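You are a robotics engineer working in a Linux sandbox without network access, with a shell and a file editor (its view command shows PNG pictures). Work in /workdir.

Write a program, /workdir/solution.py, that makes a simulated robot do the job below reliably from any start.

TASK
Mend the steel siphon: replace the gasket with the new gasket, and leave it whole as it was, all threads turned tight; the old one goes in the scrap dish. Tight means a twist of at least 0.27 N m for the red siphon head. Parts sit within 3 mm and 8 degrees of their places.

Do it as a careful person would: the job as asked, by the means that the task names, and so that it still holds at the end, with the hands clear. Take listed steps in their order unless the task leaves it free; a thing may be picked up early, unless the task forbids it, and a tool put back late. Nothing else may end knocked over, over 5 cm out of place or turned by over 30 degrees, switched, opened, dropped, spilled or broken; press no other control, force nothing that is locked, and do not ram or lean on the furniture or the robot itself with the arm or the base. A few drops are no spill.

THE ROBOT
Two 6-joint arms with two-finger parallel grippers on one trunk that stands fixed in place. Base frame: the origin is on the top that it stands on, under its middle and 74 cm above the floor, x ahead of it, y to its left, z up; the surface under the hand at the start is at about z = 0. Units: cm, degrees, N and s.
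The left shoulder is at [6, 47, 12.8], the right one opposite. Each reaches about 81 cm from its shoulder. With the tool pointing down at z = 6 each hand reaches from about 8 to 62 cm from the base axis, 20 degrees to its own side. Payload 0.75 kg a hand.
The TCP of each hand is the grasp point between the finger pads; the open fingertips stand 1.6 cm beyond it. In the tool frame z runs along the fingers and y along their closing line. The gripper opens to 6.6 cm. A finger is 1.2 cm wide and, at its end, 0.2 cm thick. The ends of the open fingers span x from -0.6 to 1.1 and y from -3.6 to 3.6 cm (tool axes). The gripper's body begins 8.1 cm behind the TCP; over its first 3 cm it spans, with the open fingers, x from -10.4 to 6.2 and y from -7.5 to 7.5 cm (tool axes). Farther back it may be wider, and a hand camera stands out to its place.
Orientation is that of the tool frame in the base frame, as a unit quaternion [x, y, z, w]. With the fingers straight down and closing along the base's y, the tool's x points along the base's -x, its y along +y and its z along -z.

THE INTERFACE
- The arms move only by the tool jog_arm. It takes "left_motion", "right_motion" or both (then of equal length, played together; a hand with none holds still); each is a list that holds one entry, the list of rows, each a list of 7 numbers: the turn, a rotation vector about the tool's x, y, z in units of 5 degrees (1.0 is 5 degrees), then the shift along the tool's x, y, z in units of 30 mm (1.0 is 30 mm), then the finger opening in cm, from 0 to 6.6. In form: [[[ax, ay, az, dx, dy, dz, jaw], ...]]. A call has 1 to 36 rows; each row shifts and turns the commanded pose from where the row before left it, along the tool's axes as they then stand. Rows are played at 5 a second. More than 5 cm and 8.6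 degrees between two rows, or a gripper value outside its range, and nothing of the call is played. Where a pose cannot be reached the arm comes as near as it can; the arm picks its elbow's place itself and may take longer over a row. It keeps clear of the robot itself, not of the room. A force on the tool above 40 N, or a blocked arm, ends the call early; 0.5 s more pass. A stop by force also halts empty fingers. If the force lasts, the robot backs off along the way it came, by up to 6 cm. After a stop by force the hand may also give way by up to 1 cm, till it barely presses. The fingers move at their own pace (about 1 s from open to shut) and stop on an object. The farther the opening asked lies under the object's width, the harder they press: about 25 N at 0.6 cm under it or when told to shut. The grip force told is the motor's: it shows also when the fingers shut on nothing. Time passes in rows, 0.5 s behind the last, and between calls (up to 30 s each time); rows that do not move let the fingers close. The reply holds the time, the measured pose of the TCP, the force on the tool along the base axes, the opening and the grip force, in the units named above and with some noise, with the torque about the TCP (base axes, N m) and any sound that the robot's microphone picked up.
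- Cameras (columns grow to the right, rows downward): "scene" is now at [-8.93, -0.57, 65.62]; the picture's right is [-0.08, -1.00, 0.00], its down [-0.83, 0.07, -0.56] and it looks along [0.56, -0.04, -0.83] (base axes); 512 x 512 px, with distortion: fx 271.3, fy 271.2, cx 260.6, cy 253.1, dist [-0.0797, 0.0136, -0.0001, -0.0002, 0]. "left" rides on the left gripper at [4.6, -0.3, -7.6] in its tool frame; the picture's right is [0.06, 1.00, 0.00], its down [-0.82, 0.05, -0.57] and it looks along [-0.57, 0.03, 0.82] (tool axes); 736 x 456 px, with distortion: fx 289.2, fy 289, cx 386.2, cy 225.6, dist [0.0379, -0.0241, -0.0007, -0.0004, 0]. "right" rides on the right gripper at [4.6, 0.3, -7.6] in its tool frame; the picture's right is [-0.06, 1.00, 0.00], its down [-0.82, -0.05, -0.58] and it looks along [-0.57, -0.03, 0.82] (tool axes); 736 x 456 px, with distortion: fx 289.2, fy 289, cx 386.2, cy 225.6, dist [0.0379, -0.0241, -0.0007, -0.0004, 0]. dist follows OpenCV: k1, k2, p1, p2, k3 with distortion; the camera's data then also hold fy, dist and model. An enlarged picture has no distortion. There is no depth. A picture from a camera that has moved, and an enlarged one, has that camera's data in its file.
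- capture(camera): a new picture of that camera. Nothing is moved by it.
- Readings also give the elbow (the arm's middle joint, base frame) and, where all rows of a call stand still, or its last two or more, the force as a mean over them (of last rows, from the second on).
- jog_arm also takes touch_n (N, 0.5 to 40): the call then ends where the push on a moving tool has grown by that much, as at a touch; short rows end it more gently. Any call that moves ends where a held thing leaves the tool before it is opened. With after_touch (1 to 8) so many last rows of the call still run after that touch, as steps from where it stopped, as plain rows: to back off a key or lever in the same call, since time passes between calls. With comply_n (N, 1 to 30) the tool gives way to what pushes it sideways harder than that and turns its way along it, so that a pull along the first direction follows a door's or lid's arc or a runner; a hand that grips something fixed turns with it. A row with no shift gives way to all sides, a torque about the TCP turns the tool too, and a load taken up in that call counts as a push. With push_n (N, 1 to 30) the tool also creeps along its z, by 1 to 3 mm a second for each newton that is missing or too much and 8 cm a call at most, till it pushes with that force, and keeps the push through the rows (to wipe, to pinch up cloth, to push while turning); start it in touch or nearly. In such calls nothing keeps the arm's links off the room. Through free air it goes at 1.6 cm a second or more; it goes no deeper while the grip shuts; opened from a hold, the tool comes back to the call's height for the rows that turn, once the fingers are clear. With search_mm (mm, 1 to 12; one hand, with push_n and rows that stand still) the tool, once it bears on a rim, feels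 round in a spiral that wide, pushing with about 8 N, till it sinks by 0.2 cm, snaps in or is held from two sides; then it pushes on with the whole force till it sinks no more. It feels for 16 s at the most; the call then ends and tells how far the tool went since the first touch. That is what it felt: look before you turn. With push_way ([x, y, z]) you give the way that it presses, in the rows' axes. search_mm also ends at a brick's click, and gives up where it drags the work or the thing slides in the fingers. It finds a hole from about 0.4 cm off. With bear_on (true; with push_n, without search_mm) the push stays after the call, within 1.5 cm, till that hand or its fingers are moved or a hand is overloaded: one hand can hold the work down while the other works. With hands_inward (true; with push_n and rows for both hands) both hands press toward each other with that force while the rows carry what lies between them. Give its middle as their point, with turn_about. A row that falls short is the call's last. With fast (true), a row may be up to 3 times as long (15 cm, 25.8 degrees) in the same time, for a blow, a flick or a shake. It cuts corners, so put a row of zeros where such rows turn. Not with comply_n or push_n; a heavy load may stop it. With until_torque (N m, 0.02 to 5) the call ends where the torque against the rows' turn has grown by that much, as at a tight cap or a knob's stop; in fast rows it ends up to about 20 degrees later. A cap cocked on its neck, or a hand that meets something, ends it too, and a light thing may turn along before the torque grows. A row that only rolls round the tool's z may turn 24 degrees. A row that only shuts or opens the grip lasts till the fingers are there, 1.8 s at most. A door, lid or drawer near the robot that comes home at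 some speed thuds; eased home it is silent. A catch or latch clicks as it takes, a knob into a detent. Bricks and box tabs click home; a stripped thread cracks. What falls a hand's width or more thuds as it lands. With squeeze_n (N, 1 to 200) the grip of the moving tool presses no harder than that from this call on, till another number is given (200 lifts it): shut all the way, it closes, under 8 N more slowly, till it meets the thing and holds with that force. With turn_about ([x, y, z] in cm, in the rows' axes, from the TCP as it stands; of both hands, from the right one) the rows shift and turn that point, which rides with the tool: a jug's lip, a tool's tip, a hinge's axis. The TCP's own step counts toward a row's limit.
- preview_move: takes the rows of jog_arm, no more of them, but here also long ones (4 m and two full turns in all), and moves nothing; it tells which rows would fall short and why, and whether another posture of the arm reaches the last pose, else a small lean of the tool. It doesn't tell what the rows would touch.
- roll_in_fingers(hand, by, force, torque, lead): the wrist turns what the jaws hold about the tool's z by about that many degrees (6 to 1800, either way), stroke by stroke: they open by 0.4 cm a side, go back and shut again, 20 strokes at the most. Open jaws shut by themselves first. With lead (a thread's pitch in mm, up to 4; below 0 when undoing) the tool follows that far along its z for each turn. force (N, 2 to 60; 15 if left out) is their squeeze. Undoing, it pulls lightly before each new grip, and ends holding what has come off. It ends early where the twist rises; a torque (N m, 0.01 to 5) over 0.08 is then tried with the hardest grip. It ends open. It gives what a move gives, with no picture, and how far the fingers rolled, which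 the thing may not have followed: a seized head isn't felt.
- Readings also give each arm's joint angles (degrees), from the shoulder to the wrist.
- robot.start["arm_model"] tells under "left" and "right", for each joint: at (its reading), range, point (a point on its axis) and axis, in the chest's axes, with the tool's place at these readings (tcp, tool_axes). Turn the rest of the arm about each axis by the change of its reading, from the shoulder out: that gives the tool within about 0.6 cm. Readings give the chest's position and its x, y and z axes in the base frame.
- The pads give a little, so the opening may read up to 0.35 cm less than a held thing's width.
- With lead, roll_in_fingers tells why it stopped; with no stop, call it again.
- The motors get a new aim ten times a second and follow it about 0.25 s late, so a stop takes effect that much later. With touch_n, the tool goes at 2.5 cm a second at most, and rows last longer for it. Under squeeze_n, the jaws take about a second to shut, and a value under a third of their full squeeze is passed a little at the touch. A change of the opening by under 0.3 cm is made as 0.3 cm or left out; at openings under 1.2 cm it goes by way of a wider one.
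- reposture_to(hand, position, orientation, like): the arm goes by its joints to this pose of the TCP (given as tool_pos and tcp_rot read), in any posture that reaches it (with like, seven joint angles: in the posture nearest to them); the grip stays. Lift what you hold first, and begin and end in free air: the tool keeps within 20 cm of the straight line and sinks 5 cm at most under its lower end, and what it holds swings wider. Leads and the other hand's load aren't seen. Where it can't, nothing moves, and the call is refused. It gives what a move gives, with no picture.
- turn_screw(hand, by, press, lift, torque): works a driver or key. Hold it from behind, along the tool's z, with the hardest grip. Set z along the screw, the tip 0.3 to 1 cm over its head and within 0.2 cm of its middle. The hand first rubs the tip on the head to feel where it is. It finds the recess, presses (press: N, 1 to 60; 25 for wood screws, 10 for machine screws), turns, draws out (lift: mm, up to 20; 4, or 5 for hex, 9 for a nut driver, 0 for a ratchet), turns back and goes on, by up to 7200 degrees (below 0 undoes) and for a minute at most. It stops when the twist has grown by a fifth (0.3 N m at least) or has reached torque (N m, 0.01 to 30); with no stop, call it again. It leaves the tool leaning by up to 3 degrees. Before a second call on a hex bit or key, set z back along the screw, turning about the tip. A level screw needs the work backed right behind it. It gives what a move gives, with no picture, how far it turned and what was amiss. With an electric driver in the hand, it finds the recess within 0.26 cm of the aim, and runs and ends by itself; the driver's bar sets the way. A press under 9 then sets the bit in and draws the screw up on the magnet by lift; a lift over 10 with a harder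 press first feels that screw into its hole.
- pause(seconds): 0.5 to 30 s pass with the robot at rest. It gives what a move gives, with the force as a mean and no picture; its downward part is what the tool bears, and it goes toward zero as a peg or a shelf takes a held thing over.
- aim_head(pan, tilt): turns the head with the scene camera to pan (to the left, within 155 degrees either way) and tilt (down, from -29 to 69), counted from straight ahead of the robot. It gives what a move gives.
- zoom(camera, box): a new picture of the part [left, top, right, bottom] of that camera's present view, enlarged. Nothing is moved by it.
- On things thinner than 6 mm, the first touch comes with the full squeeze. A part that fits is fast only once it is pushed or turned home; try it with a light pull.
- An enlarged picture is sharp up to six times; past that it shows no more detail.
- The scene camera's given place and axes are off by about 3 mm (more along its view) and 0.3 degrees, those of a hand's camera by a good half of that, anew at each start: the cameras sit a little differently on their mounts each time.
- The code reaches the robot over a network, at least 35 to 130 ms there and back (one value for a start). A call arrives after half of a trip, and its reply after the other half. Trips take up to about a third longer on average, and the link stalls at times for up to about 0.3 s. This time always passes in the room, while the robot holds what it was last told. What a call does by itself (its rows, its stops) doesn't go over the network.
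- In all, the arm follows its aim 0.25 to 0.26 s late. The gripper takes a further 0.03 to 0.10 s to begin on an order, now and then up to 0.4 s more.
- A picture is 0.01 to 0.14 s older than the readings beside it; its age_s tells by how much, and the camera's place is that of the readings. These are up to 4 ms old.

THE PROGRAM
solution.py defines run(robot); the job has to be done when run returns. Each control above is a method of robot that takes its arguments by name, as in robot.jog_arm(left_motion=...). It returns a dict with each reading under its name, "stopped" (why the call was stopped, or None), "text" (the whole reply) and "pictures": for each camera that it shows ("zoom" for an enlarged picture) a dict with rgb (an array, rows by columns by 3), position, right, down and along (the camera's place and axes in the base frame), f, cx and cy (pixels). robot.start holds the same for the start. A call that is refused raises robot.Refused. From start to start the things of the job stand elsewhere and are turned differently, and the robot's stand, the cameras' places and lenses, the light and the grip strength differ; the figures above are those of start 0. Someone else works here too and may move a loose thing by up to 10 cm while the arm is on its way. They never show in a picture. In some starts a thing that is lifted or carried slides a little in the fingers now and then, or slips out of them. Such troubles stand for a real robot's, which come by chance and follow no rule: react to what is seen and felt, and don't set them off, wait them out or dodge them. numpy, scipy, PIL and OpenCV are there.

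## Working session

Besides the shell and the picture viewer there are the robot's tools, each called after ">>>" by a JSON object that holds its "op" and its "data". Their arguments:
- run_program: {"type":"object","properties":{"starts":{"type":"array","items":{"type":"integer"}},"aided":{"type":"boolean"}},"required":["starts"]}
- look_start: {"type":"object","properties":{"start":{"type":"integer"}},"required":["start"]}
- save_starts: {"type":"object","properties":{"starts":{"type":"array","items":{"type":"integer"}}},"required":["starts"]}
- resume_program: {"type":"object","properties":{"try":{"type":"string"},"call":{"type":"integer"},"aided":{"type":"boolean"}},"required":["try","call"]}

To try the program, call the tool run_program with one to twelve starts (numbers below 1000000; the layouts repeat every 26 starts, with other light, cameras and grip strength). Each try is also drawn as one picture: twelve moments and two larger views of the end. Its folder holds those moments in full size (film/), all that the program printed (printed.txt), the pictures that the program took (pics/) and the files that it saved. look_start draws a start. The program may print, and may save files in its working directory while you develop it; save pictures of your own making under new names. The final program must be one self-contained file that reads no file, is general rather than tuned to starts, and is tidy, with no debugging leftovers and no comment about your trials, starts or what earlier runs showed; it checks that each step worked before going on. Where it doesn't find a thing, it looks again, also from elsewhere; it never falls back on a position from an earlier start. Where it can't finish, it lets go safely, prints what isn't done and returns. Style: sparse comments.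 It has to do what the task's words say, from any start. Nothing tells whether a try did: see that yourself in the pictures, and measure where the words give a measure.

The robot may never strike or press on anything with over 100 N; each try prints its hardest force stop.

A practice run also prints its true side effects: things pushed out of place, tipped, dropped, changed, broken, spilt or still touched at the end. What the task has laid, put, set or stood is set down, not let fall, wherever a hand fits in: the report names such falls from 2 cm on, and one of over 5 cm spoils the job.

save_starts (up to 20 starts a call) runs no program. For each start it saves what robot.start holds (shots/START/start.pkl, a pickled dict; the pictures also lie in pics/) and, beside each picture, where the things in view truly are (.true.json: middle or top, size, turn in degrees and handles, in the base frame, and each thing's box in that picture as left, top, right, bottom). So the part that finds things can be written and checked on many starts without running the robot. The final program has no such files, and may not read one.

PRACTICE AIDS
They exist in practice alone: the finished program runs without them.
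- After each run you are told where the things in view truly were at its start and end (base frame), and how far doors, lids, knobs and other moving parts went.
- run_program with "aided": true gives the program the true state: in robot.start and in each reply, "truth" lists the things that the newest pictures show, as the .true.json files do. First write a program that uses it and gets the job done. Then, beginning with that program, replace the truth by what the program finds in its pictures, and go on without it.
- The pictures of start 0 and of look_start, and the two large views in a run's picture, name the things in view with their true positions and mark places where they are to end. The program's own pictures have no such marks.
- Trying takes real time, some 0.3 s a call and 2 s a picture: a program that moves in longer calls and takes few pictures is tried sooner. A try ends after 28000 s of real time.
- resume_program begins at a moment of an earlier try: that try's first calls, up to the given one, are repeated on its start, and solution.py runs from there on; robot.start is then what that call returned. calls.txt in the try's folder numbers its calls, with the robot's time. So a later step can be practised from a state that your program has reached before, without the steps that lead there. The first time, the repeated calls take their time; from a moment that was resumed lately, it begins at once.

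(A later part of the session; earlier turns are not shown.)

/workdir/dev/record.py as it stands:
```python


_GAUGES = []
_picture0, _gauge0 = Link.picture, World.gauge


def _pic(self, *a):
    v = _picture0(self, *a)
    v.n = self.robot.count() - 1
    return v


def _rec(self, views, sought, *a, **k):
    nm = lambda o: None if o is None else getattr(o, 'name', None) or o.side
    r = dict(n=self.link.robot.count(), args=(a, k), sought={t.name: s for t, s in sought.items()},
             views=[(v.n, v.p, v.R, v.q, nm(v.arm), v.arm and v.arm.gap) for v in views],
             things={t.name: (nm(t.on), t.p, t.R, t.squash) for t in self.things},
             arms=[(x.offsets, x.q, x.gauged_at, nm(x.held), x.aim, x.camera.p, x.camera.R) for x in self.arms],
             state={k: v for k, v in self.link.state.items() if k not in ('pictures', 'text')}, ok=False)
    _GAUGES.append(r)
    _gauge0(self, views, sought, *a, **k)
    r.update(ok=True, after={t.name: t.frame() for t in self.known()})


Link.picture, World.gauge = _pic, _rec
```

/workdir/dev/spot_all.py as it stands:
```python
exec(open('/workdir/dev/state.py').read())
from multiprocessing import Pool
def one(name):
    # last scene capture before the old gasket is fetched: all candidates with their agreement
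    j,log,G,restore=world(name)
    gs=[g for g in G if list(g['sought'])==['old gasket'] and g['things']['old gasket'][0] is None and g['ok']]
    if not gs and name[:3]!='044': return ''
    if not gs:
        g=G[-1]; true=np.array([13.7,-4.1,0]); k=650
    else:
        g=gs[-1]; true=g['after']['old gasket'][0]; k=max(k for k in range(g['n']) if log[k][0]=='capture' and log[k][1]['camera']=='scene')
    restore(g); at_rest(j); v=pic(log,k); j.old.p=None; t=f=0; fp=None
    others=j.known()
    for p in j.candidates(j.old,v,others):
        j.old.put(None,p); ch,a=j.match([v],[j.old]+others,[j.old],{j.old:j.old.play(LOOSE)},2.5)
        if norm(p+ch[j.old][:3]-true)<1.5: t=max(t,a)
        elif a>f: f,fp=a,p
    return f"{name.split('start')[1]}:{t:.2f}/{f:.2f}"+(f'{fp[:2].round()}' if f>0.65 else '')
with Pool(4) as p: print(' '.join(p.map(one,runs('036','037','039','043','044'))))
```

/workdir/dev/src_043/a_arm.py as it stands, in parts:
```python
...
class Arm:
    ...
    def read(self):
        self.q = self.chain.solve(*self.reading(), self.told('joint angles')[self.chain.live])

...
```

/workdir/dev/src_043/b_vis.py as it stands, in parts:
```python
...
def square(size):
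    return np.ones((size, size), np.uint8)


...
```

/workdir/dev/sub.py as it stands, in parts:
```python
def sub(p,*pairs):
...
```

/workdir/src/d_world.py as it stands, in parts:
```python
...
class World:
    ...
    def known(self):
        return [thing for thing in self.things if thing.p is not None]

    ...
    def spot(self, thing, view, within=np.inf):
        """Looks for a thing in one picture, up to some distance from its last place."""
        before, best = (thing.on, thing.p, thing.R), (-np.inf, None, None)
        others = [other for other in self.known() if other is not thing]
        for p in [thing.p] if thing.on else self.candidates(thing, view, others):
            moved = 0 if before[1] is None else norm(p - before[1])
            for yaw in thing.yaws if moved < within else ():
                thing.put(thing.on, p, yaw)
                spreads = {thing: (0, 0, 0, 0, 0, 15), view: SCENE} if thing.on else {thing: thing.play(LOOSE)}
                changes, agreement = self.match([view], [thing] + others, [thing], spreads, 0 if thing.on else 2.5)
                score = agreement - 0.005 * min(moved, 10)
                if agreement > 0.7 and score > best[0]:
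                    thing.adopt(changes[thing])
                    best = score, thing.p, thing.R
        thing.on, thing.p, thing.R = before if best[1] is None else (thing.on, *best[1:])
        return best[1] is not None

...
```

```bash
cd /workdir; cat src/e_job.py | head -330
```

```text
PINCH = np.array([0.33, 0, 1.3])  # the place on the pads that takes a gasket's flange
CONE, SKIRT = 5.0, 2.8  # heights of the grips on the head, for turning and for carrying
FIRM, TIGHT = 0.3, 0.5  # N m beyond the drag of the free thread; a weak grip slips between the two
ON_THREAD = (0, 0, 0.1, 0, 0, 10)
IN_NECK = (0.03, 0.03, 0.1, 0, 0, 0)
ASKEW = (0.1, 0.1, 0.3, 6, 6, 0)
GASKET_IN_HAND = (0.25, 0.05, 0.25, 3, 5, 0)
TUBE_IN_HAND = (0.2, 0.05, 0.2, 0, 4, 2)
HEAD_IN_HAND = (0.2, 0.05, 0.3, 1, 3, 4)
ALL_ROUND = np.outer(sorted(range(-168, 181, 12), key=abs), np.eye(6)[5])
SLID = np.outer([0, 0.4, 0.8, -0.4, 1.3, -0.8], np.eye(6)[2])
HANGING = [[4.5 * np.sin(swing), 0, slide + 4.5 * np.cos(swing) - 4.5, 0, np.degrees(swing), 0]
           for slide, swing in ((2.2, 0), (3, 0), (3.8, 0), (3.5, 0.4), (3.5, -0.4), (3.5, 0.8), (3.5, -0.8))]
HEAD_SHIFTED = np.vstack([SLID, ALL_ROUND[1:7], HANGING])  # the ways in which the head may move in the fingers
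NARROW, SOFT = 5.2, 18  # the opening (cm) and the squeeze (N) for a gasket


class Job(World):
    def __init__(self, robot):
        super().__init__(robot)
        self.undone, self.off_centre, self.drag = 0.0, 0.0, []
        self.label = self.first_label = self.missed = None
        self.mark = self.first_mark = None  # how the tight head is turned against the bottle's label

    def steps(self):
        return [('finding the parts', self.survey), ('taking the head off', self.take_head_off),
                ('lifting the dip tube out', self.lift_tube), ('taking the old gasket out', self.take_old_gasket),
                ('fitting the new gasket', self.fit_new_gasket), ('putting the dip tube back', self.return_tube),
                ('putting the head on', self.put_head_on), ('tightening the head', self.tighten),
                ('putting the old gasket in the dish', self.scrap_old_gasket)]

    def survey(self):
        for arm in self.arms:
            arm.reposture(arm.q)
            arm.calibrate_camera()
        for arm in self.arms:
            self.rest(arm)
        self.link.call('aim_head', pan=8, tilt=60)
        self.head.put(self.bottle, UP * HEAD_TIGHT)
        view = self.overview()
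        for thing in (self.bottle, self.head, self.dish, self.stand, self.new):
            if not self.spot(thing, view) and thing is not self.stand:
                self.find(thing)
        self.map_table(view)

    # Taking and setting down

    def grasp_pose(self, thing, R):
        if thing is self.head:
            return thing.at + UP * SKIRT, R
        return thing.at + UP * ((0.9 if thing.on else 1.05) + 0.4 * norm(R[:2, 2])) - R @ PINCH, R

    def plan_grasp(self, arm, thing, ignored=()):
        """The best posture for a grasp, from ever wider choices."""
        if thing is self.head:
            # Only one way round lets the wrist set the head on the bottle as it stood.
            side = 180 * (abs(wrap(self.first_mark + self.label - arm.azimuth(self.bottle.p))) > 90)
            across, tilts = thing.yaw + side + np.array([0, -12, 12, -24, 24]), range(-20, 21, 5)
            choices = [(across[:1], [0], 0.8), (across, [0], 0.8), (across, tilts, 0.25), (across + 180, tilts, 0.25)]
        elif thing.on:
            choices = [(range(0, 360, 15), [0], 0.8), (range(0, 360, 5), [0], 0.25)]
        else:
            choices = [(range(0, 360, 15), range(-30, 31, 15), 0.8), (range(0, 360, 5), range(-35, 36, 5), 0.25)]
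        for azimuths, tilts, least in choices:
            poses = [self.grasp_pose(thing, tool_axes(azimuth, 90 - tilt)) for azimuth in azimuths for tilt in tilts]
            with suppress(Miss):
                return self.plan(arm, poses, (thing, *ignored), self.opening(thing), least=least)
        raise Miss(f'the {arm.side} hand cannot get at the {thing.name}')

    def opening(self, thing):
        return OPEN if thing is self.head or thing.on else NARROW

    def grasp(self, arm, thing, ignored=()):
        """Comes down on a thing, measuring it twice on the way, and shuts the fingers on it."""
        big = thing is self.head
        q = self.plan_grasp(arm, thing, ignored)
        R, planned = arm.chain.pose(q)[1], thing.at
        arm.grip(self.opening(thing))
        self.travel(arm, arm.backed(q, 10 if big else 6))
        for distance, reach in ((8 if big else 2.5, 3), (0, 1)):
            arm.settle(0.1)
            yaw = thing.yaw
            if big:
                self.gauge([arm.look()], {thing: thing.play(LOOSE)}, reach, 0.7, ALL_ROUND)
            else:
                spread = thing.play(LOOSE) if thing.on is None else ASKEW if thing.p[2] > SEAT + 0.3 else IN_NECK
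                self.gauge([arm.look()], {thing: spread}, reach, 0.45)
            if norm(thing.at - planned) > 2.5 or abs(wrap(thing.yaw - yaw)) > 20:
                raise Miss(f'the {thing.name} has been moved')
            p, R = self.grasp_pose(thing, turn(UP * (thing.yaw - yaw)) @ R)
            arm.line(p - distance * R[:, 2], R, speed=5)
        arm.settle()
        if thing.on:
            self.feel_for_flange(arm)
        self.shut(arm, thing, 200 if big else SOFT)
        arm.hold(thing)
        if not big:
            thing.squash = np.diag([1, arm.gap / 3.7, 1])

    @staticmethod
    def feel_for_flange(arm):
        """For a deep pinch the fingers begin on the steel neck, and creep up until rubber gives between them."""
        for _ in range(5):
            arm.grip(0, SOFT)
            if arm.gap < 3.4:
                break
            arm.grip(NARROW)
            arm.step(UP * 0.2, speed=2)
            arm.settle()

    @staticmethod
    def shut(arm, thing, squeeze=200):
        arm.grip(0, squeeze)
        if not -0.6 < arm.gap - thing.width < 0.3:
            gap = arm.gap
            arm.release()
            arm.back(3)
            raise Miss(f'the fingers shut to {gap:.1f} cm, not on the {thing.name}')

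    def locate(self, thing):
        """Makes sure of a thing's place; one that a grasp has just missed is sought all over the table."""
        seen = self.look_round()
        if thing is self.missed or thing not in seen:
            self.missed = None
            self.find(thing)

    def retrieve(self, thing, height):
        """Looks for the head or the tube when it has slipped: first on the bottle, then on the table."""
        if thing.p is None:
            self.rest(self.right if thing is self.tube else self.left)
            self.look_round()
            thing.put(self.bottle, UP * height)
            if not self.spot(thing, self.overview(self.bottle.p + UP * 12, 14)):
                thing.on = thing.p = None
                if thing is self.tube:
                    raise Miss('the dip tube is neither in the hand nor in the bottle')
                self.find(thing)

    def trace(self, gasket):
        """Looks whether a gasket that has slipped or been put in is in the neck; if not, it is sought on the table."""
        if gasket.p is None or gasket.on is self.bottle:
            self.rest(self.left)
            self.look_round()
            if self.neck_empty():
                gasket.on = gasket.p = None
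                self.find(gasket)
            elif gasket.p is None:
                gasket.put(self.bottle, UP * (SEAT + 0.4))

    def pick(self, arm, thing):
        if arm.held is not thing:
            self.locate(thing)
            self.missed = thing
            self.grasp(arm, thing)
            self.missed = None
            arm.back(6)

    def plan_carry(self, arm, place, yaws=range(0, 360, 15), **options):
        return self.plan(arm, [arm.carrying(place, yaw) for yaw in yaws], **options)

    @staticmethod
    def yaw_at(arm, q):
        """How the held thing is turned at the true joint angles q."""
        return heading(arm.chain.pose(q)[1] @ arm.held.R[:, 0])

    @staticmethod
    def check_upright(thing):
        if thing.frame()[1][2, 2] < 0.92:
            raise Miss(f'the {thing.name} has swung in the fingers')

    def set_down(self, arm, place, q, by_sight=True):
        thing, yaw = arm.held, self.yaw_at(arm, q)
        self.travel(arm, arm.backed(q, 6))
        arm.settle(0.1)
        if by_sight:
            spread, guesses = (HEAD_IN_HAND, HEAD_SHIFTED) if thing is self.head else (GASKET_IN_HAND, SLID)
            view = arm.look()
            self.gauge([view, self.overview(place)], {thing: spread}, 1, 0.5, guesses)
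            self.check_upright(thing)
            if self.over_dish(place):
                self.gauge([view], {self.dish: self.dish.play(LOOSE)}, 1.5, 0.45)
                if norm((self.dish.p - place) * FLAT) > 2:
                    raise Miss('the dish has been moved')
            arm.line(*arm.carrying(place + UP * 1.2, yaw), speed=5)
        if not arm.lower(place[2]):
            raise Miss(f'the {thing.name} met nothing to stand on')
        thing.put(None, thing.at * FLAT + UP * place[2], thing.yaw)
        arm.release()
        arm.back(8)

    def park(self, arm, takers, by_sight=True):
        """Sets the held thing down where the takers can get it again."""
        thing = arm.held
        self.look_round()
        for least in (1.5, 0.8):
            for place in self.free_places(arm, takers, 13 if thing is self.head else 9):
                standing = copy(thing)
                standing.put(None, place)
                try:
                    q = self.plan_carry(arm, place, least=least)
                    for taker in set(takers) - {arm}:
                        self.plan(taker, [self.grasp_pose(standing, tool_axes(azimuth)) for azimuth in range(0, 360, 15)])
                except Miss:
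                    continue
                self.tried.append(place)
                return self.set_down(arm, place, q, by_sight)
        raise Miss(f'there is no free place for the {thing.name}')

    # The thread

    def gauge_head(self, way):
        """Measures from above how far the head is undone; gives the hand's heading that leaves most to turn that way."""
        arm, head = self.left, self.head
        head.p = UP * np.clip(HEAD_TIGHT + PITCH * self.undone / 360, HEAD_TIGHT, HEAD_LOOSE)
        azimuth = arm.azimuth(head.at)
        for reach in (4, 1.5) if arm.doubt()[0] > 0.2 * MISREADING[0] else (1.5,):
            facing = azimuth + way * (wrap(way * (head.yaw - azimuth) + 35, 180) - 35)
            p = head.at + UP * 11.5
            self.travel(arm, self.plan(arm, [(p, arm.leaned(p, tool_axes(facing)))]))
            arm.settle(0.1)
            self.gauge([arm.look()], {head: ON_THREAD}, reach, 0.7, ALL_ROUND)
        self.label = self.label_heading()
        if self.mark is None:
            self.align_scene()
            self.first_label = self.label
            self.mark = self.first_mark = head.yaw - self.label
        self.undone += wrap(head.yaw - self.label - self.mark - self.undone)
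        return facing + wrap(head.yaw - facing, 180)

    def seize_head(self, way, height):
        """Grips the head across its lever for turning it that way (1 undoes); gives how far the wrist can then turn."""
        arm, head = self.left, self.head
        facing = self.gauge_head(way)
        R = tool_axes(facing)
        for above in (8.5, height):
            p = head.at + UP * above + R[:, 0] * self.off_centre * (way > 0)
            arm.line(p, arm.leaned(p, R), speed=6)
        arm.settle()
        self.shut(arm, head)
        return 100 - way * wrap(facing - arm.azimuth(head.at))

    def turn_head(self, degrees):
        self.left.roll(degrees)
        self.head.R = turn(UP * degrees) @ self.head.R
        self.undone += degrees

    def leave_head(self):
        self.left.press(0)
        self.left.release()
        self.left.back(6.5)

    def take_head_off(self):
        """The bottle stands loose, so the hand presses it on the table whenever it turns the head."""
        arm, head = self.left, self.head
        self.look_round()
        self.retrieve(head, HEAD_LOOSE)
        if head.on is self.bottle:
            for _ in range(12):
                if self.undone > THREAD + 5:
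                    break
                stroke = min(self.seize_head(1, CONE), THREAD + 15 - self.undone)
                p, R = arm.frame()
                arm.press(20 if self.undone < 40 else 14)
                self.turn_head(stroke)
                if stroke > 150:
                    # An off-centre grip rocks the bottle; it shows in how far half a turn pushes the hand aside.
                    self.off_centre = np.clip(self.off_centre + 0.35 * (arm.at - p) @ R[:, 0], -0.6, 0.6)
                self.leave_head()
            self.seize_head(1, SKIRT)
            start = arm.at[2]
            arm.step(UP * 0.3, speed=2)
            self.turn_head(15)
            arm.step(UP * 0.9, speed=2, rest=2)
            free = arm.at[2] > start + 0.6
            if free:
                arm.step(UP * 1.5, speed=2)
            if not free or self.bottle_lifted():
                arm.step(UP * (start - arm.goal[0][2]), speed=2)
                self.leave_head()
                self.undone -= 360
                raise Miss('the head is still on its thread')
            head.p = head.p + UP * (arm.at[2] - start)
            arm.hold(head)
            if self.tube.p is None:
                self.tube.put(self.bottle, UP * FLANGE)
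                self.old.put(self.bottle, UP * SEAT)
            arm.back(7, speed=4)
        if arm.held:
            self.park(arm, [arm])
        self.rest(arm)
        self.locate(head)

    def put_head_on(self):
        """The thread takes where the head is set down, so it is set down turned as it stood when tight."""
        arm, head = self.left, self.head
        if head.p is None:
            self.retrieve(head, HEAD_LOOSE)
            self.mark, self.undone = head.yaw - self.label, THREAD
        if head.on is self.bottle:
            return
        self.go(self.right, self.folded(self.right, True))
        if arm.held:
            # A grasp that has failed once is taken anew at a freer place.
            self.park(arm, [arm])
            self.rest(arm)
        self.locate(self.bottle)
        self.label = self.label_heading()
        self.pick(arm, head)
        if head.at[1] < self.bottle.p[1] + 5:
            self.rest(arm)  # makes way for the right hand, whose camera watches the fit
        self.go_level(*self.level_pose(15, 23.5))
        yaw, between = self.first_mark + self.label, self.bottle.p + UP * (FLANGE + 3.2)
        q = self.plan_carry(arm, self.bottle.p + UP * HEAD_LOOSE, [yaw], ignored=(self.bottle, self.tube, self.new))
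        self.travel(arm, arm.raised(q, FLANGE + 9))
        for height in (FLANGE + 5.2, FLANGE + 2.0, FLANGE + 1.3):
            arm.settle()
            views = [arm.look(), self.closeup(self.right, between, 7), self.overview(between, 9)]
            self.gauge(views, {head: HEAD_IN_HAND, self.tube: IN_NECK}, 1.2, 0.55, HEAD_SHIFTED)
            self.check_upright(head)
            arm.line(*arm.carrying(self.bottle.p + UP * height, yaw), speed=3)
        arm.settle()
        arm.line(*arm.carrying(self.bottle.p + UP * HEAD_LOOSE, yaw), speed=2, rest=2)
        if arm.lag() < 1.2:
            arm.press(9)
        if arm.lag() > 0.6:
            arm.press(0)
            arm.back(7, speed=4)
            raise Miss('the head did not go over the dip tube')
```

```bash
cd /workdir; sed -n '331,$p' src/e_job.py; sed -n 1,107p src/b_vis.py
```

```text
        self.right.back(7)
        stroke = 100 + (arm.aim + arm.offsets)[5]
        poses = [arm.carrying(self.bottle.p + UP * HEAD_LOOSE, yaw - stroke * k / 3) for k in (1, 2, 3)]
        self.mark, self.undone, arm.held = yaw - self.label, THREAD - stroke, None
        head.put(self.bottle, UP * HEAD_LOOSE, yaw - stroke)
        for pose in poses:
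            arm.line(*pose)
        self.leave_head()

    def screw_home(self):
        """Turns the head stroke by stroke until the twist has risen well beyond the drag of the free thread."""
        arm = self.left
        for _ in range(12):
            stroke = self.seize_head(-1, CONE)
            arm.press(20 if self.undone < stroke + 40 else 14)
            twist, firm = 0.0, 0
            while stroke > 1 and firm < 4:
                degrees = min(stroke, 4 if twist > 0.12 else np.clip(self.undone - 35, 6, 65))
                self.turn_head(-degrees)
                stroke -= degrees
                if self.undone > 60 or not self.drag:
                    self.drag.append(arm.twist())
                twist = arm.twist() - np.median(self.drag)
                firm += 4 if twist > TIGHT else twist > FIRM
            self.leave_head()
            if firm >= 4:
                break
        else:
            raise Miss('the head did not come tight')
        self.gauge_head(-1)

    def turn_bottle(self, degrees):
        """With its weight eased, the bottle turns along with its tight head."""
        way = 1 if degrees > 0 else -1
        stroke = self.seize_head(way, CONE)
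        self.left.press(-3)
        self.turn_head(way * min(abs(degrees), stroke))
        self.leave_head()

    def tighten(self):
        self.rest(self.right)
        self.look_round()
        self.screw_home()
        if self.undone > 100:
            self.take_head_off()
            self.put_head_on()
            raise Miss('the head jammed on its thread and was put on anew')
        drift = wrap(self.label - self.first_label)
        if abs(drift) > 18:
            self.turn_bottle(-drift)
        if abs(drift) > 18 or self.undone > 5:
            self.screw_home()
        self.rest(self.left)

    # The dip tube, with its valve and spring

    def closeup(self, arm, point, radius):
        return arm.look(arm.camera.carried(*arm.frame()).box(point, radius))

    def level_pose(self, short, height):
        """The right hand level, pointing at the bottle's axis from that far off."""
        R = tool_axes(self.right.azimuth(self.bottle.p) + 25, 15, 180)
        return self.bottle.p + UP * height - short * R[:, 2], R

    def go_level(self, p, R):
        q = self.right.chain.posture(p, R, LEVEL_WRIST)
        if q is None:
            raise Miss('the right hand cannot reach the bottle')
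        self.go(self.right, q)

    def lift_tube(self):
        arm, tube = self.right, self.tube
        self.retrieve(tube, FLANGE)
        if arm.held is not tube:
            self.look_round()
            arm.grip(OPEN)
            self.go_level(*self.level_pose(9, FLANGE + 1))
            for short, reach in ((4, 4), (0.5, 1)):
                arm.settle(0.1)
                self.gauge([arm.look()], {tube: IN_NECK}, reach)
                arm.line(*self.level_pose(short, FLANGE + 0.75), speed=4)
            arm.settle()
            self.shut(arm, tube)
            arm.hold(tube)
            arm.step(UP * 1.5, speed=3)
        arm.step(UP * (FLANGE + 17.5 - tube.at[2]), speed=5)
        self.gauge([arm.look(), self.overview(self.bottle.p + UP * 25)], {tube: TUBE_IN_HAND, self.old: IN_NECK}, least=0.4)
        arm.swing(arm.aim - 40 * np.eye(6)[0], speed=15)

    def return_tube(self):
        arm, tube = self.right, self.tube
        self.rest(self.left)
        self.retrieve(tube, FLANGE)
        if tube.on is self.bottle:
            return
        self.look_round()
        gasket = {thing: IN_NECK for thing in (self.old, self.new) if thing.on is self.bottle and not self.neck_empty()}
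        R = self.level_pose(0, 0)[1]
        yaw = heading(R @ tube.R[:, 0])
        top = self.bottle.p + UP * (FLANGE + 15)
        q = arm.chain.posture(*arm.carrying(top + UP * 2.5, yaw), LEVEL_WRIST)
        if q is None:
            raise Miss('the right hand cannot reach the bottle')
        arm.swing(q - arm.offsets, speed=15)
        for attempt in range(5):
            arm.settle()
            views = [arm.look(), self.overview(self.bottle.p + UP * 26, 12)]
            self.gauge(views, {tube: TUBE_IN_HAND, **gasket}, 1.0 if attempt == 0 else 0, 0.45)
            p, R = tube.frame()
            if attempt and norm((p - 15 * R[:, 2] - self.bottle.p) * FLAT) < 0.1:
                break
            arm.line(*arm.carrying(self.bottle.p + UP * (FLANGE + 15.5), yaw), speed=3)
        arm.line(*arm.carrying(self.bottle.p + UP * (FLANGE + 14.5), yaw), speed=2, rest=1)
        for radius in (0.35, 0.6, 0.9):
            if arm.lag() > 0.1:
                arm.stir(radius)
        for depth in (1.1, 2.5):
            arm.line(*arm.carrying(self.bottle.p + UP * (FLANGE + 15 - depth), yaw), speed=2, rest=1)
            if arm.lag() > 0.4:
                arm.step(UP * (depth + 2), speed=3)
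                raise Miss('the dip tube missed the hole')
        arm.line(*arm.carrying(self.bottle.p + UP * (FLANGE + 1), yaw), speed=4)
        arm.lower(FLANGE)
        tube.put(self.bottle, UP * FLANGE)
        arm.release()
        arm.back(6)
        self.gauge([arm.look()], {tube: (0.05, 0.05, 0.4, 0, 0, 0)})

    # The gaskets

    def take_old_gasket(self):
        arm, old = self.left, self.old
        self.trace(old)
        if old.on is self.bottle:
            self.grasp(arm, old, [self.bottle])
            start, pull = arm.at[2], 2.0
            for _ in range(24):
                # The gasket is worked out with a pull that stays under the bottle's weight.
                arm.press(-pull)
                arm.wiggle(16)
                rise = arm.at[2] - start
                if rise > 0.85:
                    arm.step(UP * 2, speed=3)
                    break
                pull += np.clip(0.7 * (arm.told('ft_force')[2] + 4.5), -4, 2) + 2 * (rise > 0.5)
            arm.press(0)
            if rise <= 0.85 or self.bottle_lifted():
                arm.step(UP * (start + 0.3 - arm.goal[0][2]), speed=2)
                old.put(self.bottle, UP * SEAT)
                arm.release()
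                raise Miss('the old gasket did not come out')
            arm.back(4)
        if arm.held:
            self.park(arm, self.arms)

    def fit_new_gasket(self):
        arm, new = self.left, self.new
        self.trace(new)
        if new.on is not self.bottle:
            self.pick(arm, new)
            rim = self.bottle.p + UP * RIM
            q = self.plan_carry(arm, rim + UP, gap=arm.gap, watched=rim)
            yaw = self.yaw_at(arm, q)
            aside = -2.5 * unit((arm.chain.pose(q)[1] @ arm.camera.p + 0.01 * arm.chain.pose(q)[1][:, 0]) * FLAT)
            self.travel(arm, arm.chain.solve(*arm.carrying(rim + 2.5 * UP + aside, yaw), q))
            for reach, height in ((2.5, 0.7), (0, 0.3)):
                arm.settle()
                views = [arm.look(), self.overview(rim - 7 * UP, 13)]
                self.gauge(views, {new: GASKET_IN_HAND, self.bottle: self.bottle.play(STEADY)}, reach, 0.45)
                arm.line(*arm.carrying(self.bottle.p + UP * (RIM + height), yaw), speed=3)
            arm.settle()
            arm.line(*arm.carrying(self.bottle.p + UP * (SEAT - 0.1), yaw), speed=1.5)
            arm.wiggle(8)
            new.put(self.bottle, UP * (SEAT + 0.2))
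            arm.release()
            arm.back(4)
        self.seat(new)

    def seat(self, gasket):
        """Presses a gasket home with the fingertips."""
        arm = self.left
        R = arm.chain.pose(self.plan_grasp(arm, gasket, [self.bottle]))[1]
        top = lambda height: self.bottle.p + UP * (FLANGE + height) - R @ [0.3, 0, 1.67]
        self.travel(arm, arm.chain.posture(top(3), R))
        arm.settle(0.1)
        self.gauge([arm.look()], {gasket: ASKEW})
        arm.grip(2.2)
        arm.line(top(0.9), R, speed=4)
        arm.settle()
        arm.line(top(0), R, speed=2)
        for newtons in range(10, 27, 4):
            arm.press(newtons)
            if norm(arm.told('ft_force')) > 29:
                break
        arm.press(0)
        arm.back(3)
        arm.grip(OPEN)
        gasket.put(self.bottle, UP * SEAT)
        self.gauge([arm.look(), self.overview(self.bottle.p + UP * 11, 13)], {gasket: (0.03, 0.03, 0.3, 2, 2, 0)})
        if gasket.p[2] > SEAT + 0.3:
            raise Miss('the new gasket is not home')

    def scrap_old_gasket(self):
        arm, old = self.right, self.old
        self.locate(self.dish)
        if arm.held is not old:
            self.pass_over(old)
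        self.pick(arm, old)
        place = self.dish.p + UP * DISH_FLOOR
        self.set_down(arm, place, self.plan_carry(arm, place))
        self.rest(arm)
        if all(norm((patch - place) * FLAT) > 2.5 for patch in self.overview(place, 10).blobs(*old.patch)):
            raise Miss('the old gasket is not in the dish')

    def pass_over(self, thing):
        """Has the left hand bring a thing nearer if the right hand cannot get at it."""
        if not self.left.held:
            self.locate(thing)
            with suppress(Miss):
                self.plan_grasp(self.right, thing)
                return
        self.pick(self.left, thing)
        self.park(self.left, self.arms)
        self.rest(self.left)

    # Trouble

    def recover(self):
        """Frees the hands of whatever they were working on, and brings them into open air."""
        for arm in self.arms:
            with suppress(Miss):
                if arm.load.any():
                    arm.press(0)
                if not arm.held and arm.gap < OPEN - 0.3:
                    arm.release()
                    arm.back(4)
                arm.line(*arm.chain.pose(arm.raised(arm.aim + arm.offsets, TRAVEL_HEIGHT)), speed=6)
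                arm.reposture(arm.q)
            arm.gauged_at = None
        for arm in self.arms:
            with suppress(Miss):
                if not arm.held:
                    self.rest(arm)

    def give_up(self):
        """Puts down what the hands still hold, in the end by feel alone."""
        for by_sight in (True, True, False, False):
            for arm in self.arms:
                if arm.held:
                    with suppress(Miss):
                        if arm.held is self.tube:
                            self.return_tube()
                        else:
                            self.park(arm, [arm], by_sight)
                    self.recover()


def run(robot):
    job = Job(robot)
    steps = job.steps()
    for done, (name, step) in enumerate(steps):
        for _ in range(6):
            try:
                step()
                break
            except Miss as miss:
                print(f'While {name}: {miss}.')
                job.recover()
        else:
            job.give_up()
            print('Not done:', ', '.join(name for name, _ in steps[done:]) + '.')
            return
    print('The gasket is replaced, the head is tight and the old gasket is in the dish.')


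# Weights of red, green and blue that make each material bright; at a border the earlier material is sought.
TINTS = {'brass': (0.5, 2.0, -2.5), 'white': (0, 0, 2.0), 'red': (1.5, -1.5, 0), 'black': (-0.5, -0.5, -0.5),
         'hole': (-0.7, -0.7, -0.7), 'wood': (2.5, 0, -2.5), 'blue': (-1.5, 0, 1.5), 'grey': (-0.6, -0.6, -0.6),
         'light': (0.33, 0.34, 0.33)}


def square(size):
    return np.ones((size, size), np.uint8)


class View:
    """A picture with its camera; the rows of R are right, down and along."""

    def __init__(self, picture):
        self.rgb = np.asarray(picture['rgb'])[..., :3]
        self.p = np.array(picture['position'], float)
        self.R = Rotation.from_matrix(np.array([picture[k] for k in ('right', 'down', 'along')], float)).as_matrix()
        self.f = np.array([picture['f'], picture.get('fy', picture['f'])], float)
        self.c = np.array([picture['cx'], picture['cy']], float) - 0.5
        self.dist = np.array(picture.get('dist', np.zeros(5)), float)
        self.size = np.array(self.rgb.shape[1::-1])
        self.smooth = cv2.GaussianBlur(self.rgb.astype(np.float32), (0, 0), 0.8)
        few = self.smooth[::4, ::4].reshape(-1, 3)
        self.level = max(float(np.percentile(few.max(1), 85)), 40.0)
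        self.table = np.median(few[few.max(1) > 0.7 * few.max(1).mean()], axis=0) + 1
        self.channels, self.arm, self.q, self.cover = {}, None, None, None

    def moved(self, p, R):
        view = copy(self)
        view.p, view.R = p, R
        return view

    def shifted(self, x):
        return self.moved(self.p + x[:3], self.R @ turn(x[3:6]).T)

    def seen_from(self, p, R):
        return self.moved((self.p - p) @ R, self.R @ R)

    def carried(self, p, R):
        return self.moved(p + R @ self.p, self.R @ R.T)

    def project(self, points):
        c = (np.asarray(points, float) - self.p) @ self.R.T
        z = np.maximum(c[..., 2], 1e-3)
        x, y = c[..., 0] / z, c[..., 1] / z
        k1, k2, p1, p2, k3 = self.dist
        r2 = np.minimum(x * x + y * y, 3.0)
        g = 1 + r2 * (k1 + r2 * (k2 + r2 * k3))
        u = x * g + 2 * p1 * x * y + p2 * (r2 + 2 * x * x)
        v = y * g + p1 * (r2 + 2 * y * y) + 2 * p2 * x * y
        return np.stack([u, v], -1) * self.f + self.c

    def rays(self, uv):
        K = np.array([[self.f[0], 0, self.c[0]], [0, self.f[1], self.c[1]], [0, 0, 1]])
        flat = cv2.undistortPoints(np.asarray(uv, float).reshape(-1, 1, 2), K, self.dist).reshape(-1, 2)
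        d = np.column_stack([flat, np.ones(len(flat))]) @ self.R
        return d / np.linalg.norm(d, axis=1, keepdims=True)

    def box(self, point, radius):
        """The part of the picture to enlarge for a look at what lies within `radius` of a point."""
        half = self.size * np.clip(radius * self.f[1] / norm(point - self.p) / self.size[1], 1 / 12, 0.5)
        middle = np.clip(self.project(point), half, self.size - half)
        return [int(round(c)) for c in (*(middle - half), *(middle + half))]

    def channel(self, stuff):
        if stuff not in self.channels:
            self.channels[stuff] = self.smooth @ np.array(TINTS[stuff], np.float32) / self.level
        return self.channels[stuff]

    def sample(self, stuff, uv):
        flat = np.asarray(uv, np.float32).reshape(-1, uv.shape[-2], 2)
        values = cv2.remap(self.channel(stuff), flat[..., 0], flat[..., 1], cv2.INTER_LINEAR, borderMode=cv2.BORDER_REPLICATE)
        return values.reshape(uv.shape[:-1])

    def shows(self, uv):
        """Which pixels lie in the picture and are not covered by the camera's own fingers."""
        inside = np.all((uv >= 3) & (uv <= self.size - 4), axis=-1)
        if self.cover and inside.any():
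            inside[inside] = stuff_at(*self.cover, uv[inside])[0] == ''
        return inside

    def mask(self, stuff):
        r, g, b = np.moveaxis(self.smooth / self.table, 2, 0)
        if stuff == 'hole':
            # A grey gasket looks like its own shadow, but for its dark bore.
            ring = cv2.morphologyEx(g, cv2.MORPH_CLOSE, square(int(1.6 * self.f[0] / self.p[2]) | 1))
            return (g < 0.66 * ring) & (ring > 0.15) & (ring < 0.75)
        return {'red': (g < 0.52 * r) & (r > 0.2),
                'blue': (b > 1.4 * r) & (b > 0.25),
                'wood': (b < 0.78 * r) & (g > 0.6 * r) & (g < 0.93 * r) & (r > 0.35),
                'black': np.maximum(r, b) < 0.33}[stuff]

    def blobs(self, stuff, height, least, most):
        """The middles of the patches of a colour whose area (in square cm) fits a thing at that height."""
        mask = self.mask(stuff).astype(np.uint8)
        for operation in (cv2.MORPH_CLOSE, cv2.MORPH_OPEN):
            mask = cv2.morphologyEx(mask, operation, square(3))
        _, _, stats, middles = cv2.connectedComponentsWithStats(mask)
        found = []
        for pixels, d in zip(stats[1:, 4], self.rays(middles)[1:]):
            far = (height - self.p[2]) / min(d[2], -1e-6)
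            if 0 < far < 130 and least < pixels * (d @ self.R[2]) ** 3 * far ** 2 / self.f.prod() < most:
                found.append(self.p + far * d)
        return found
```

```bash
cd /workdir; export OMP_NUM_THREADS=1; cp -r src dev/src_045pre; python3 - <<'E'
exec(open('dev/sub.py').read())
sub('src/b_vis.py',("""        mask = self.mask(stuff).astype(np.uint8)
        for operation in (cv2.MORPH_CLOSE, cv2.MORPH_OPEN):
            mask = cv2.morphologyEx(mask, operation, square(3))
""","""        mask = cv2.morphologyEx(self.mask(stuff).astype(np.uint8), cv2.MORPH_CLOSE, square(3))
        if stuff != 'hole':
            mask = cv2.morphologyEx(mask, cv2.MORPH_OPEN, square(3))
"""))
E
cat dev/state.py; time python3 dev/spot_all.py
```

```text
exec(open('/workdir/dev/t.py').read())
import collections,os
def runs(*pre): return [n for n in sorted(os.listdir('/workdir/runs')) if n.startswith(pre) and os.path.exists(f'/workdir/runs/{n}/gauges.pkl')]
def world(name):
    st,log=rlog(name); G=pickle.load(open(f'/workdir/runs/{name}/gauges.pkl','rb'))
    class Rb: Refused=KeyError; start=st
    j=Job(Rb)
    def restore(g,arms=True):
        own={None:None,'left':j.left,'right':j.right,**{t.name:t for t in j.things}}
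        for t in j.things: on,t.p,t.R,t.squash=g['things'][t.name]; t.on=own[on]
        for a,s in zip(j.arms,g['arms']):
            a.offsets,a.q,a.gauged_at,h,a.aim=s[:5]; a.held=own[h]; a.camera=a.camera.moved(*s[5:7])
        j.link.state.update(g['state'])
    restore(G[0]); i=[k for k,(n,kw,r) in enumerate(log) if kw.get('camera')=='scene'][0]
    j.scene=pic(log,i); j.map_table(j.scene); j.first_mark,j.label=90,0
    return j,log,G,restore
def at_rest(j):
    for a in j.arms: a.q=a.aim=j.folded(a); a.offsets=np.zeros(6)
51:1.00/0.57 55:1.00/0.72[42. 23.] 58:0.97/0.40 65:1.00/0.73[56. 25.] 66:1.00/0.55 67:1.00/0.52 68:1.00/0.44 69:1.00/0.70[40. 25.] 70:1.00/0.72[34. 25.] 71:0.97/0.56  73:1.00/0.48 65:1.00/0.49 72:1.00/0.50 74:1.00/0.53 75:1.00/0.40 76:1.00/0.52 77:1.00/0.67[40. 23.] 78:1.00/0.48 79:1.00/0.44 80:0.93/0.56 81:1.00/0.70[40. 22.]  83:1.00/0.49 82:1.00/0.54 84:1.00/0.51 85:1.00/0.41 86:1.00/0.64 87:1.00/0.51 88:1.00/0.60 89:1.00/0.59 90:1.00/0.48 91:1.00/0.57 92:1.00/0.47 93:1.00/0.44 94:1.00/0.51 102:1.00/0.57 107:1.00/0.71[ -5. -55.] 108:1.00/0.54 109:1.00/0.58 110:1.00/0.46 111:1.00/0.51 112:0.91/0.50 113:1.00/0.62 114:1.00/0.59 115:1.00/0.60 116:1.00/0.33 117:1.00/0.55 102:1.00/0.69[-13. -55.]
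real	0m44.985s
user	1m24.727s
sys	0m1.241s
```

```bash
cd /workdir; export OMP_NUM_THREADS=1; python3 - <<'E'
exec(open('dev/sub.py').read())
sub('src/d_world.py',("""        others = [other for other in self.known() if other is not thing]
        for p in [thing.p] if thing.on""","""        others = [other for other in self.known() if other is not thing]
        least = 0.82 if thing is self.old else 0.7  # shadows look much like the grey gasket
        for p in [thing.p] if thing.on"""),("if agreement > 0.7 and score > best[0]:","if agreement > least and score > best[0]:"))
E
cat mk.sh; ./mk.sh; bash dev/mocks.sh 0.1 2>&1 | tail -30; cat src/a_arm.py | head -150
```

```text
cd /workdir; cat src/[a-z]_*.py > solution.py
if [ "$1" = final ]; then python3 -m py_compile solution.py && echo built final; exit; fi
cat dev/debug.py dev/record.py >> solution.py
if [ -n "$1" ]; then echo "RESUME=('$1',$2)" >> solution.py; else echo "RESUME=None" >> solution.py; fi
cat dev/harness.py >> solution.py; python3 -m py_compile solution.py && echo built
built
The gasket is replaced, the head is tight and the old gasket is in the dish.
clock 662 jogs 359 [None, None]
The gasket is replaced, the head is tight and the old gasket is in the dish.
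clock 647 jogs 359 [None, None]
The gasket is replaced, the head is tight and the old gasket is in the dish.
clock 658 jogs 361 [None, None]
The gasket is replaced, the head is tight and the old gasket is in the dish.
clock 785 jogs 424 [None, None]
The gasket is replaced, the head is tight and the old gasket is in the dish.
clock 890 jogs 487 [None, None]
The gasket is replaced, the head is tight and the old gasket is in the dish.
clock 767 jogs 426 [None, None]
Not done: finding the parts, taking the head off, lifting the dip tube out, taking the old gasket out, fitting the new gasket, putting the dip tube back, putting the head on, tightening the head, putt
clock 266 jogs 180 [None, None]
"""Replaces the gasket of a soda siphon.

The left hand unscrews the head and changes the gaskets while the right hand holds the dip tube with its valve and
spring. The motors' readings are some degrees off, so every grasp and fit is measured in pictures first.
"""
from contextlib import suppress
from copy import copy

import cv2
import numpy as np
from scipy.spatial import ConvexHull, KDTree
from scipy.spatial.transform import Rotation

UP = np.array([0.0, 0.0, 1.0])
FLAT = np.array([1.0, 1.0, 0.0])
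EYE = np.eye(3)
OPEN = 6.6
STIFFNESS = np.array([0.75, 3.5, 3.0, 0.7, 0.65, 0.4])  # N m per degree of each joint
MISREADING = np.array([0.6, 0.7, 0.8, 2.0, 2.0, 3.0])  # degrees that each joint's reading may be off


class Miss(Exception):
    """A step did not work."""


def norm(v):
    return float(np.linalg.norm(v))


def unit(v):
    return np.asarray(v, float) / norm(v)


def wrap(angle, period=360):
    return (angle + period / 2) % period - period / 2


def turn(degrees):
    return cv2.Rodrigues(np.radians(np.asarray(degrees, float)))[0]


def turn_of(R):
    return np.degrees(Rotation.from_matrix(R).as_rotvec())


def heading(v):
    return float(np.degrees(np.arctan2(v[1], v[0])))


def toward(azimuth):
    return turn(UP * azimuth)[:, 0]


def tool_axes(azimuth, pitch=90, roll=0):
    """Fingers toward `azimuth` and `pitch` below level; with no roll the camera is underneath or behind."""
    return turn(UP * azimuth) @ turn([0, 90 + pitch, 0]) @ turn(UP * roll)


class Chain:
    """The kinematics of an arm's six joints."""

    def __init__(self, model, chest):
        self.live = [i for i, axis in enumerate(model['axis']) if norm(axis) > 0.5]
        self.home, self.limits, points, axes = (np.array(model[k], float)[self.live] for k in ('at', 'range', 'point', 'axis'))
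        self.points = points + chest
        self.axes = axes / np.linalg.norm(axes, axis=1, keepdims=True)
        self.tcp = np.array(model['tcp'], float) + chest
        self.R = Rotation.from_matrix(np.array(model['tool_axes'], float).T).as_matrix()
        self.shoulder = self.points[1]
        self.upper, self.fore = norm(self.points[2] - self.points[1]), norm(self.points[4] - self.points[2])
        self.hand = norm(self.tcp - self.points[4])

    def links(self, q):
        """The tool's pose, and a point and the direction of each joint's axis."""
        R, t, points, axes = EYE, np.zeros(3), [], []
        for point, axis, angle in zip(self.points, self.axes, q - self.home):
            points.append(R @ point + t)
            axes.append(R @ axis)
            R = R @ turn(axis * angle)
            t = points[-1] - R @ point
        return R @ self.tcp + t, R @ self.R, np.array(points), np.array(axes)

    def pose(self, q):
        return self.links(q)[:2]

    def solve(self, p, R, q):
        q = np.array(q, float)
        for _ in range(60):
            at, axes_now, points, axes = self.links(q)
            error = np.r_[p - at, 20 * np.radians(turn_of(R @ axes_now.T))]
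            if norm(error) < 0.005:
                break
            J = np.vstack([np.cross(axes, at - points).T, 20 * axes.T])
            step = np.degrees(np.linalg.solve(J.T @ J + 0.5 * np.eye(6), J.T @ error))
            q = np.clip(q + step * min(1.0, 20 / max(np.abs(step).max(), 1e-9)), *self.limits.T)
        return q

    def posture(self, p, R, wrist=(0, 70)):
        """Joint angles for a pose, with the forearm's roll and the wrist's bend near `wrist`; None if out of reach."""
        q = np.array([heading(p - self.shoulder) * np.sign(self.axes[0, 2]), 0, 100, *wrist, 0])
        _, axes_now, _, axes = self.links(q)
        q[5] = np.clip(heading(axes_now.T @ R[:, 0]) * np.sign(axes[5] @ axes_now[:, 2]), -170, 170)
        q = self.solve(p, R, q)
        at, axes_now = self.pose(q)
        room = min((q - self.limits[:, 0]).min(), (self.limits[:, 1] - q).min())
        return q if norm(at - p) + norm(turn_of(R @ axes_now.T)) < 0.2 and room > 5 else None


class Link:
    """Calls the robot and keeps its newest readings."""

    def __init__(self, robot):
        self.robot, self.state = robot, dict(robot.start)
        self.arms = [Arm(self, side) for side in ('left', 'right')]

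    def call(self, control, **arguments):
        try:
            reply = getattr(self.robot, control)(**arguments)
        except self.robot.Refused as refusal:
            raise Miss(f'{control} was refused: {refusal}') from refusal
        self.state.update(reply)
        for arm in self.arms:
            if f'{arm.side}_tool_pos' in reply:
                arm.read()
        return reply

    def picture(self, camera, box=None):
        if box is None:
            return View(self.call('capture', camera=camera)['pictures'][camera])
        return View(self.call('zoom', camera=camera, box=box)['pictures']['zoom'])


class Arm:
    """Moves one arm in true poses, making up for reading errors, sag and joint friction."""

    def __init__(self, link, side):
        self.link, self.side = link, side
        self.chain = Chain(link.state['arm_model'][side], np.array(link.state['chest position'], float))
        self.offsets, self.load, self.way, self.trim = np.zeros((4, 6))
        self.jaw = OPEN
        self.held, self.gauged_at = None, None
        self.read()
        self.command, self.aim = self.reading(), self.q
        self.mount = self.camera = View(link.state['pictures'][side]).seen_from(*self.command)

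    def told(self, name):
        return np.array(self.link.state[f'{self.side}_{name}'], float)

    def reading(self):
        return self.told('tool_pos'), Rotation.from_quat(self.told('tcp_rot')).as_matrix()
```

```bash
cd /workdir; ./mk.sh 043_start102 168
```

```text
built
```

>>> {"op": "resume_program", "data": {"try": "042_start102", "call": 174}}

```text
start 102: the program ran to its end; ended at 1194 s after 628 calls; force stops 1, the hardest at 59 N; side effects: none; picture: runs/045_start102/film.png
truly, at the start (base frame, cm): new gasket middle [14.5, 28.5, 0.8], turned 126.0 degrees; red siphon head middle [20.6, 9.5, 21.1], turned -90.0 degrees; scrap dish top [25.5, -19.9, 0.4], turned -86.0 degrees; steel siphon bottle middle [20.6, 10.0, 9.3], turned -90.0 degrees; tube stand middle [25.6, 30.0, 3.8], turned -90.0 degrees; leaflet middle [45.0, 38.0, 13.3], turned -99.0 degrees; scrap dish middle [25.5, -19.9, 1.3], turned -86.0 degrees
truly, at the end (base frame, cm): red siphon head middle [20.2, 9.7, 21.1], turned -98.0 degrees; gasket middle [25.5, -20.3, 1.2], turned 134.0 degrees; scrap dish top [25.5, -19.9, 0.4], turned -86.0 degrees; leaflet middle [45.0, 38.0, 13.3], turned -99.0 degrees; tube stand middle [25.6, 30.0, 3.8], turned -90.0 degrees; scrap dish middle [25.5, -19.9, 1.3], turned -86.0 degrees
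---- live from here
While fitting the new gasket: the left arm stopped: stopped in row 2 (left hand): the force on the tool passed its limit at 59 N (the readings are from after the stop); the commanded pose is now the measured one.
While putting the head on: the head did not go over the dip tube.
While putting the old gasket in the dish: the old gasket did not show as expected.
The gasket is replaced, the head is tight and the old gasket is in the dish.
```

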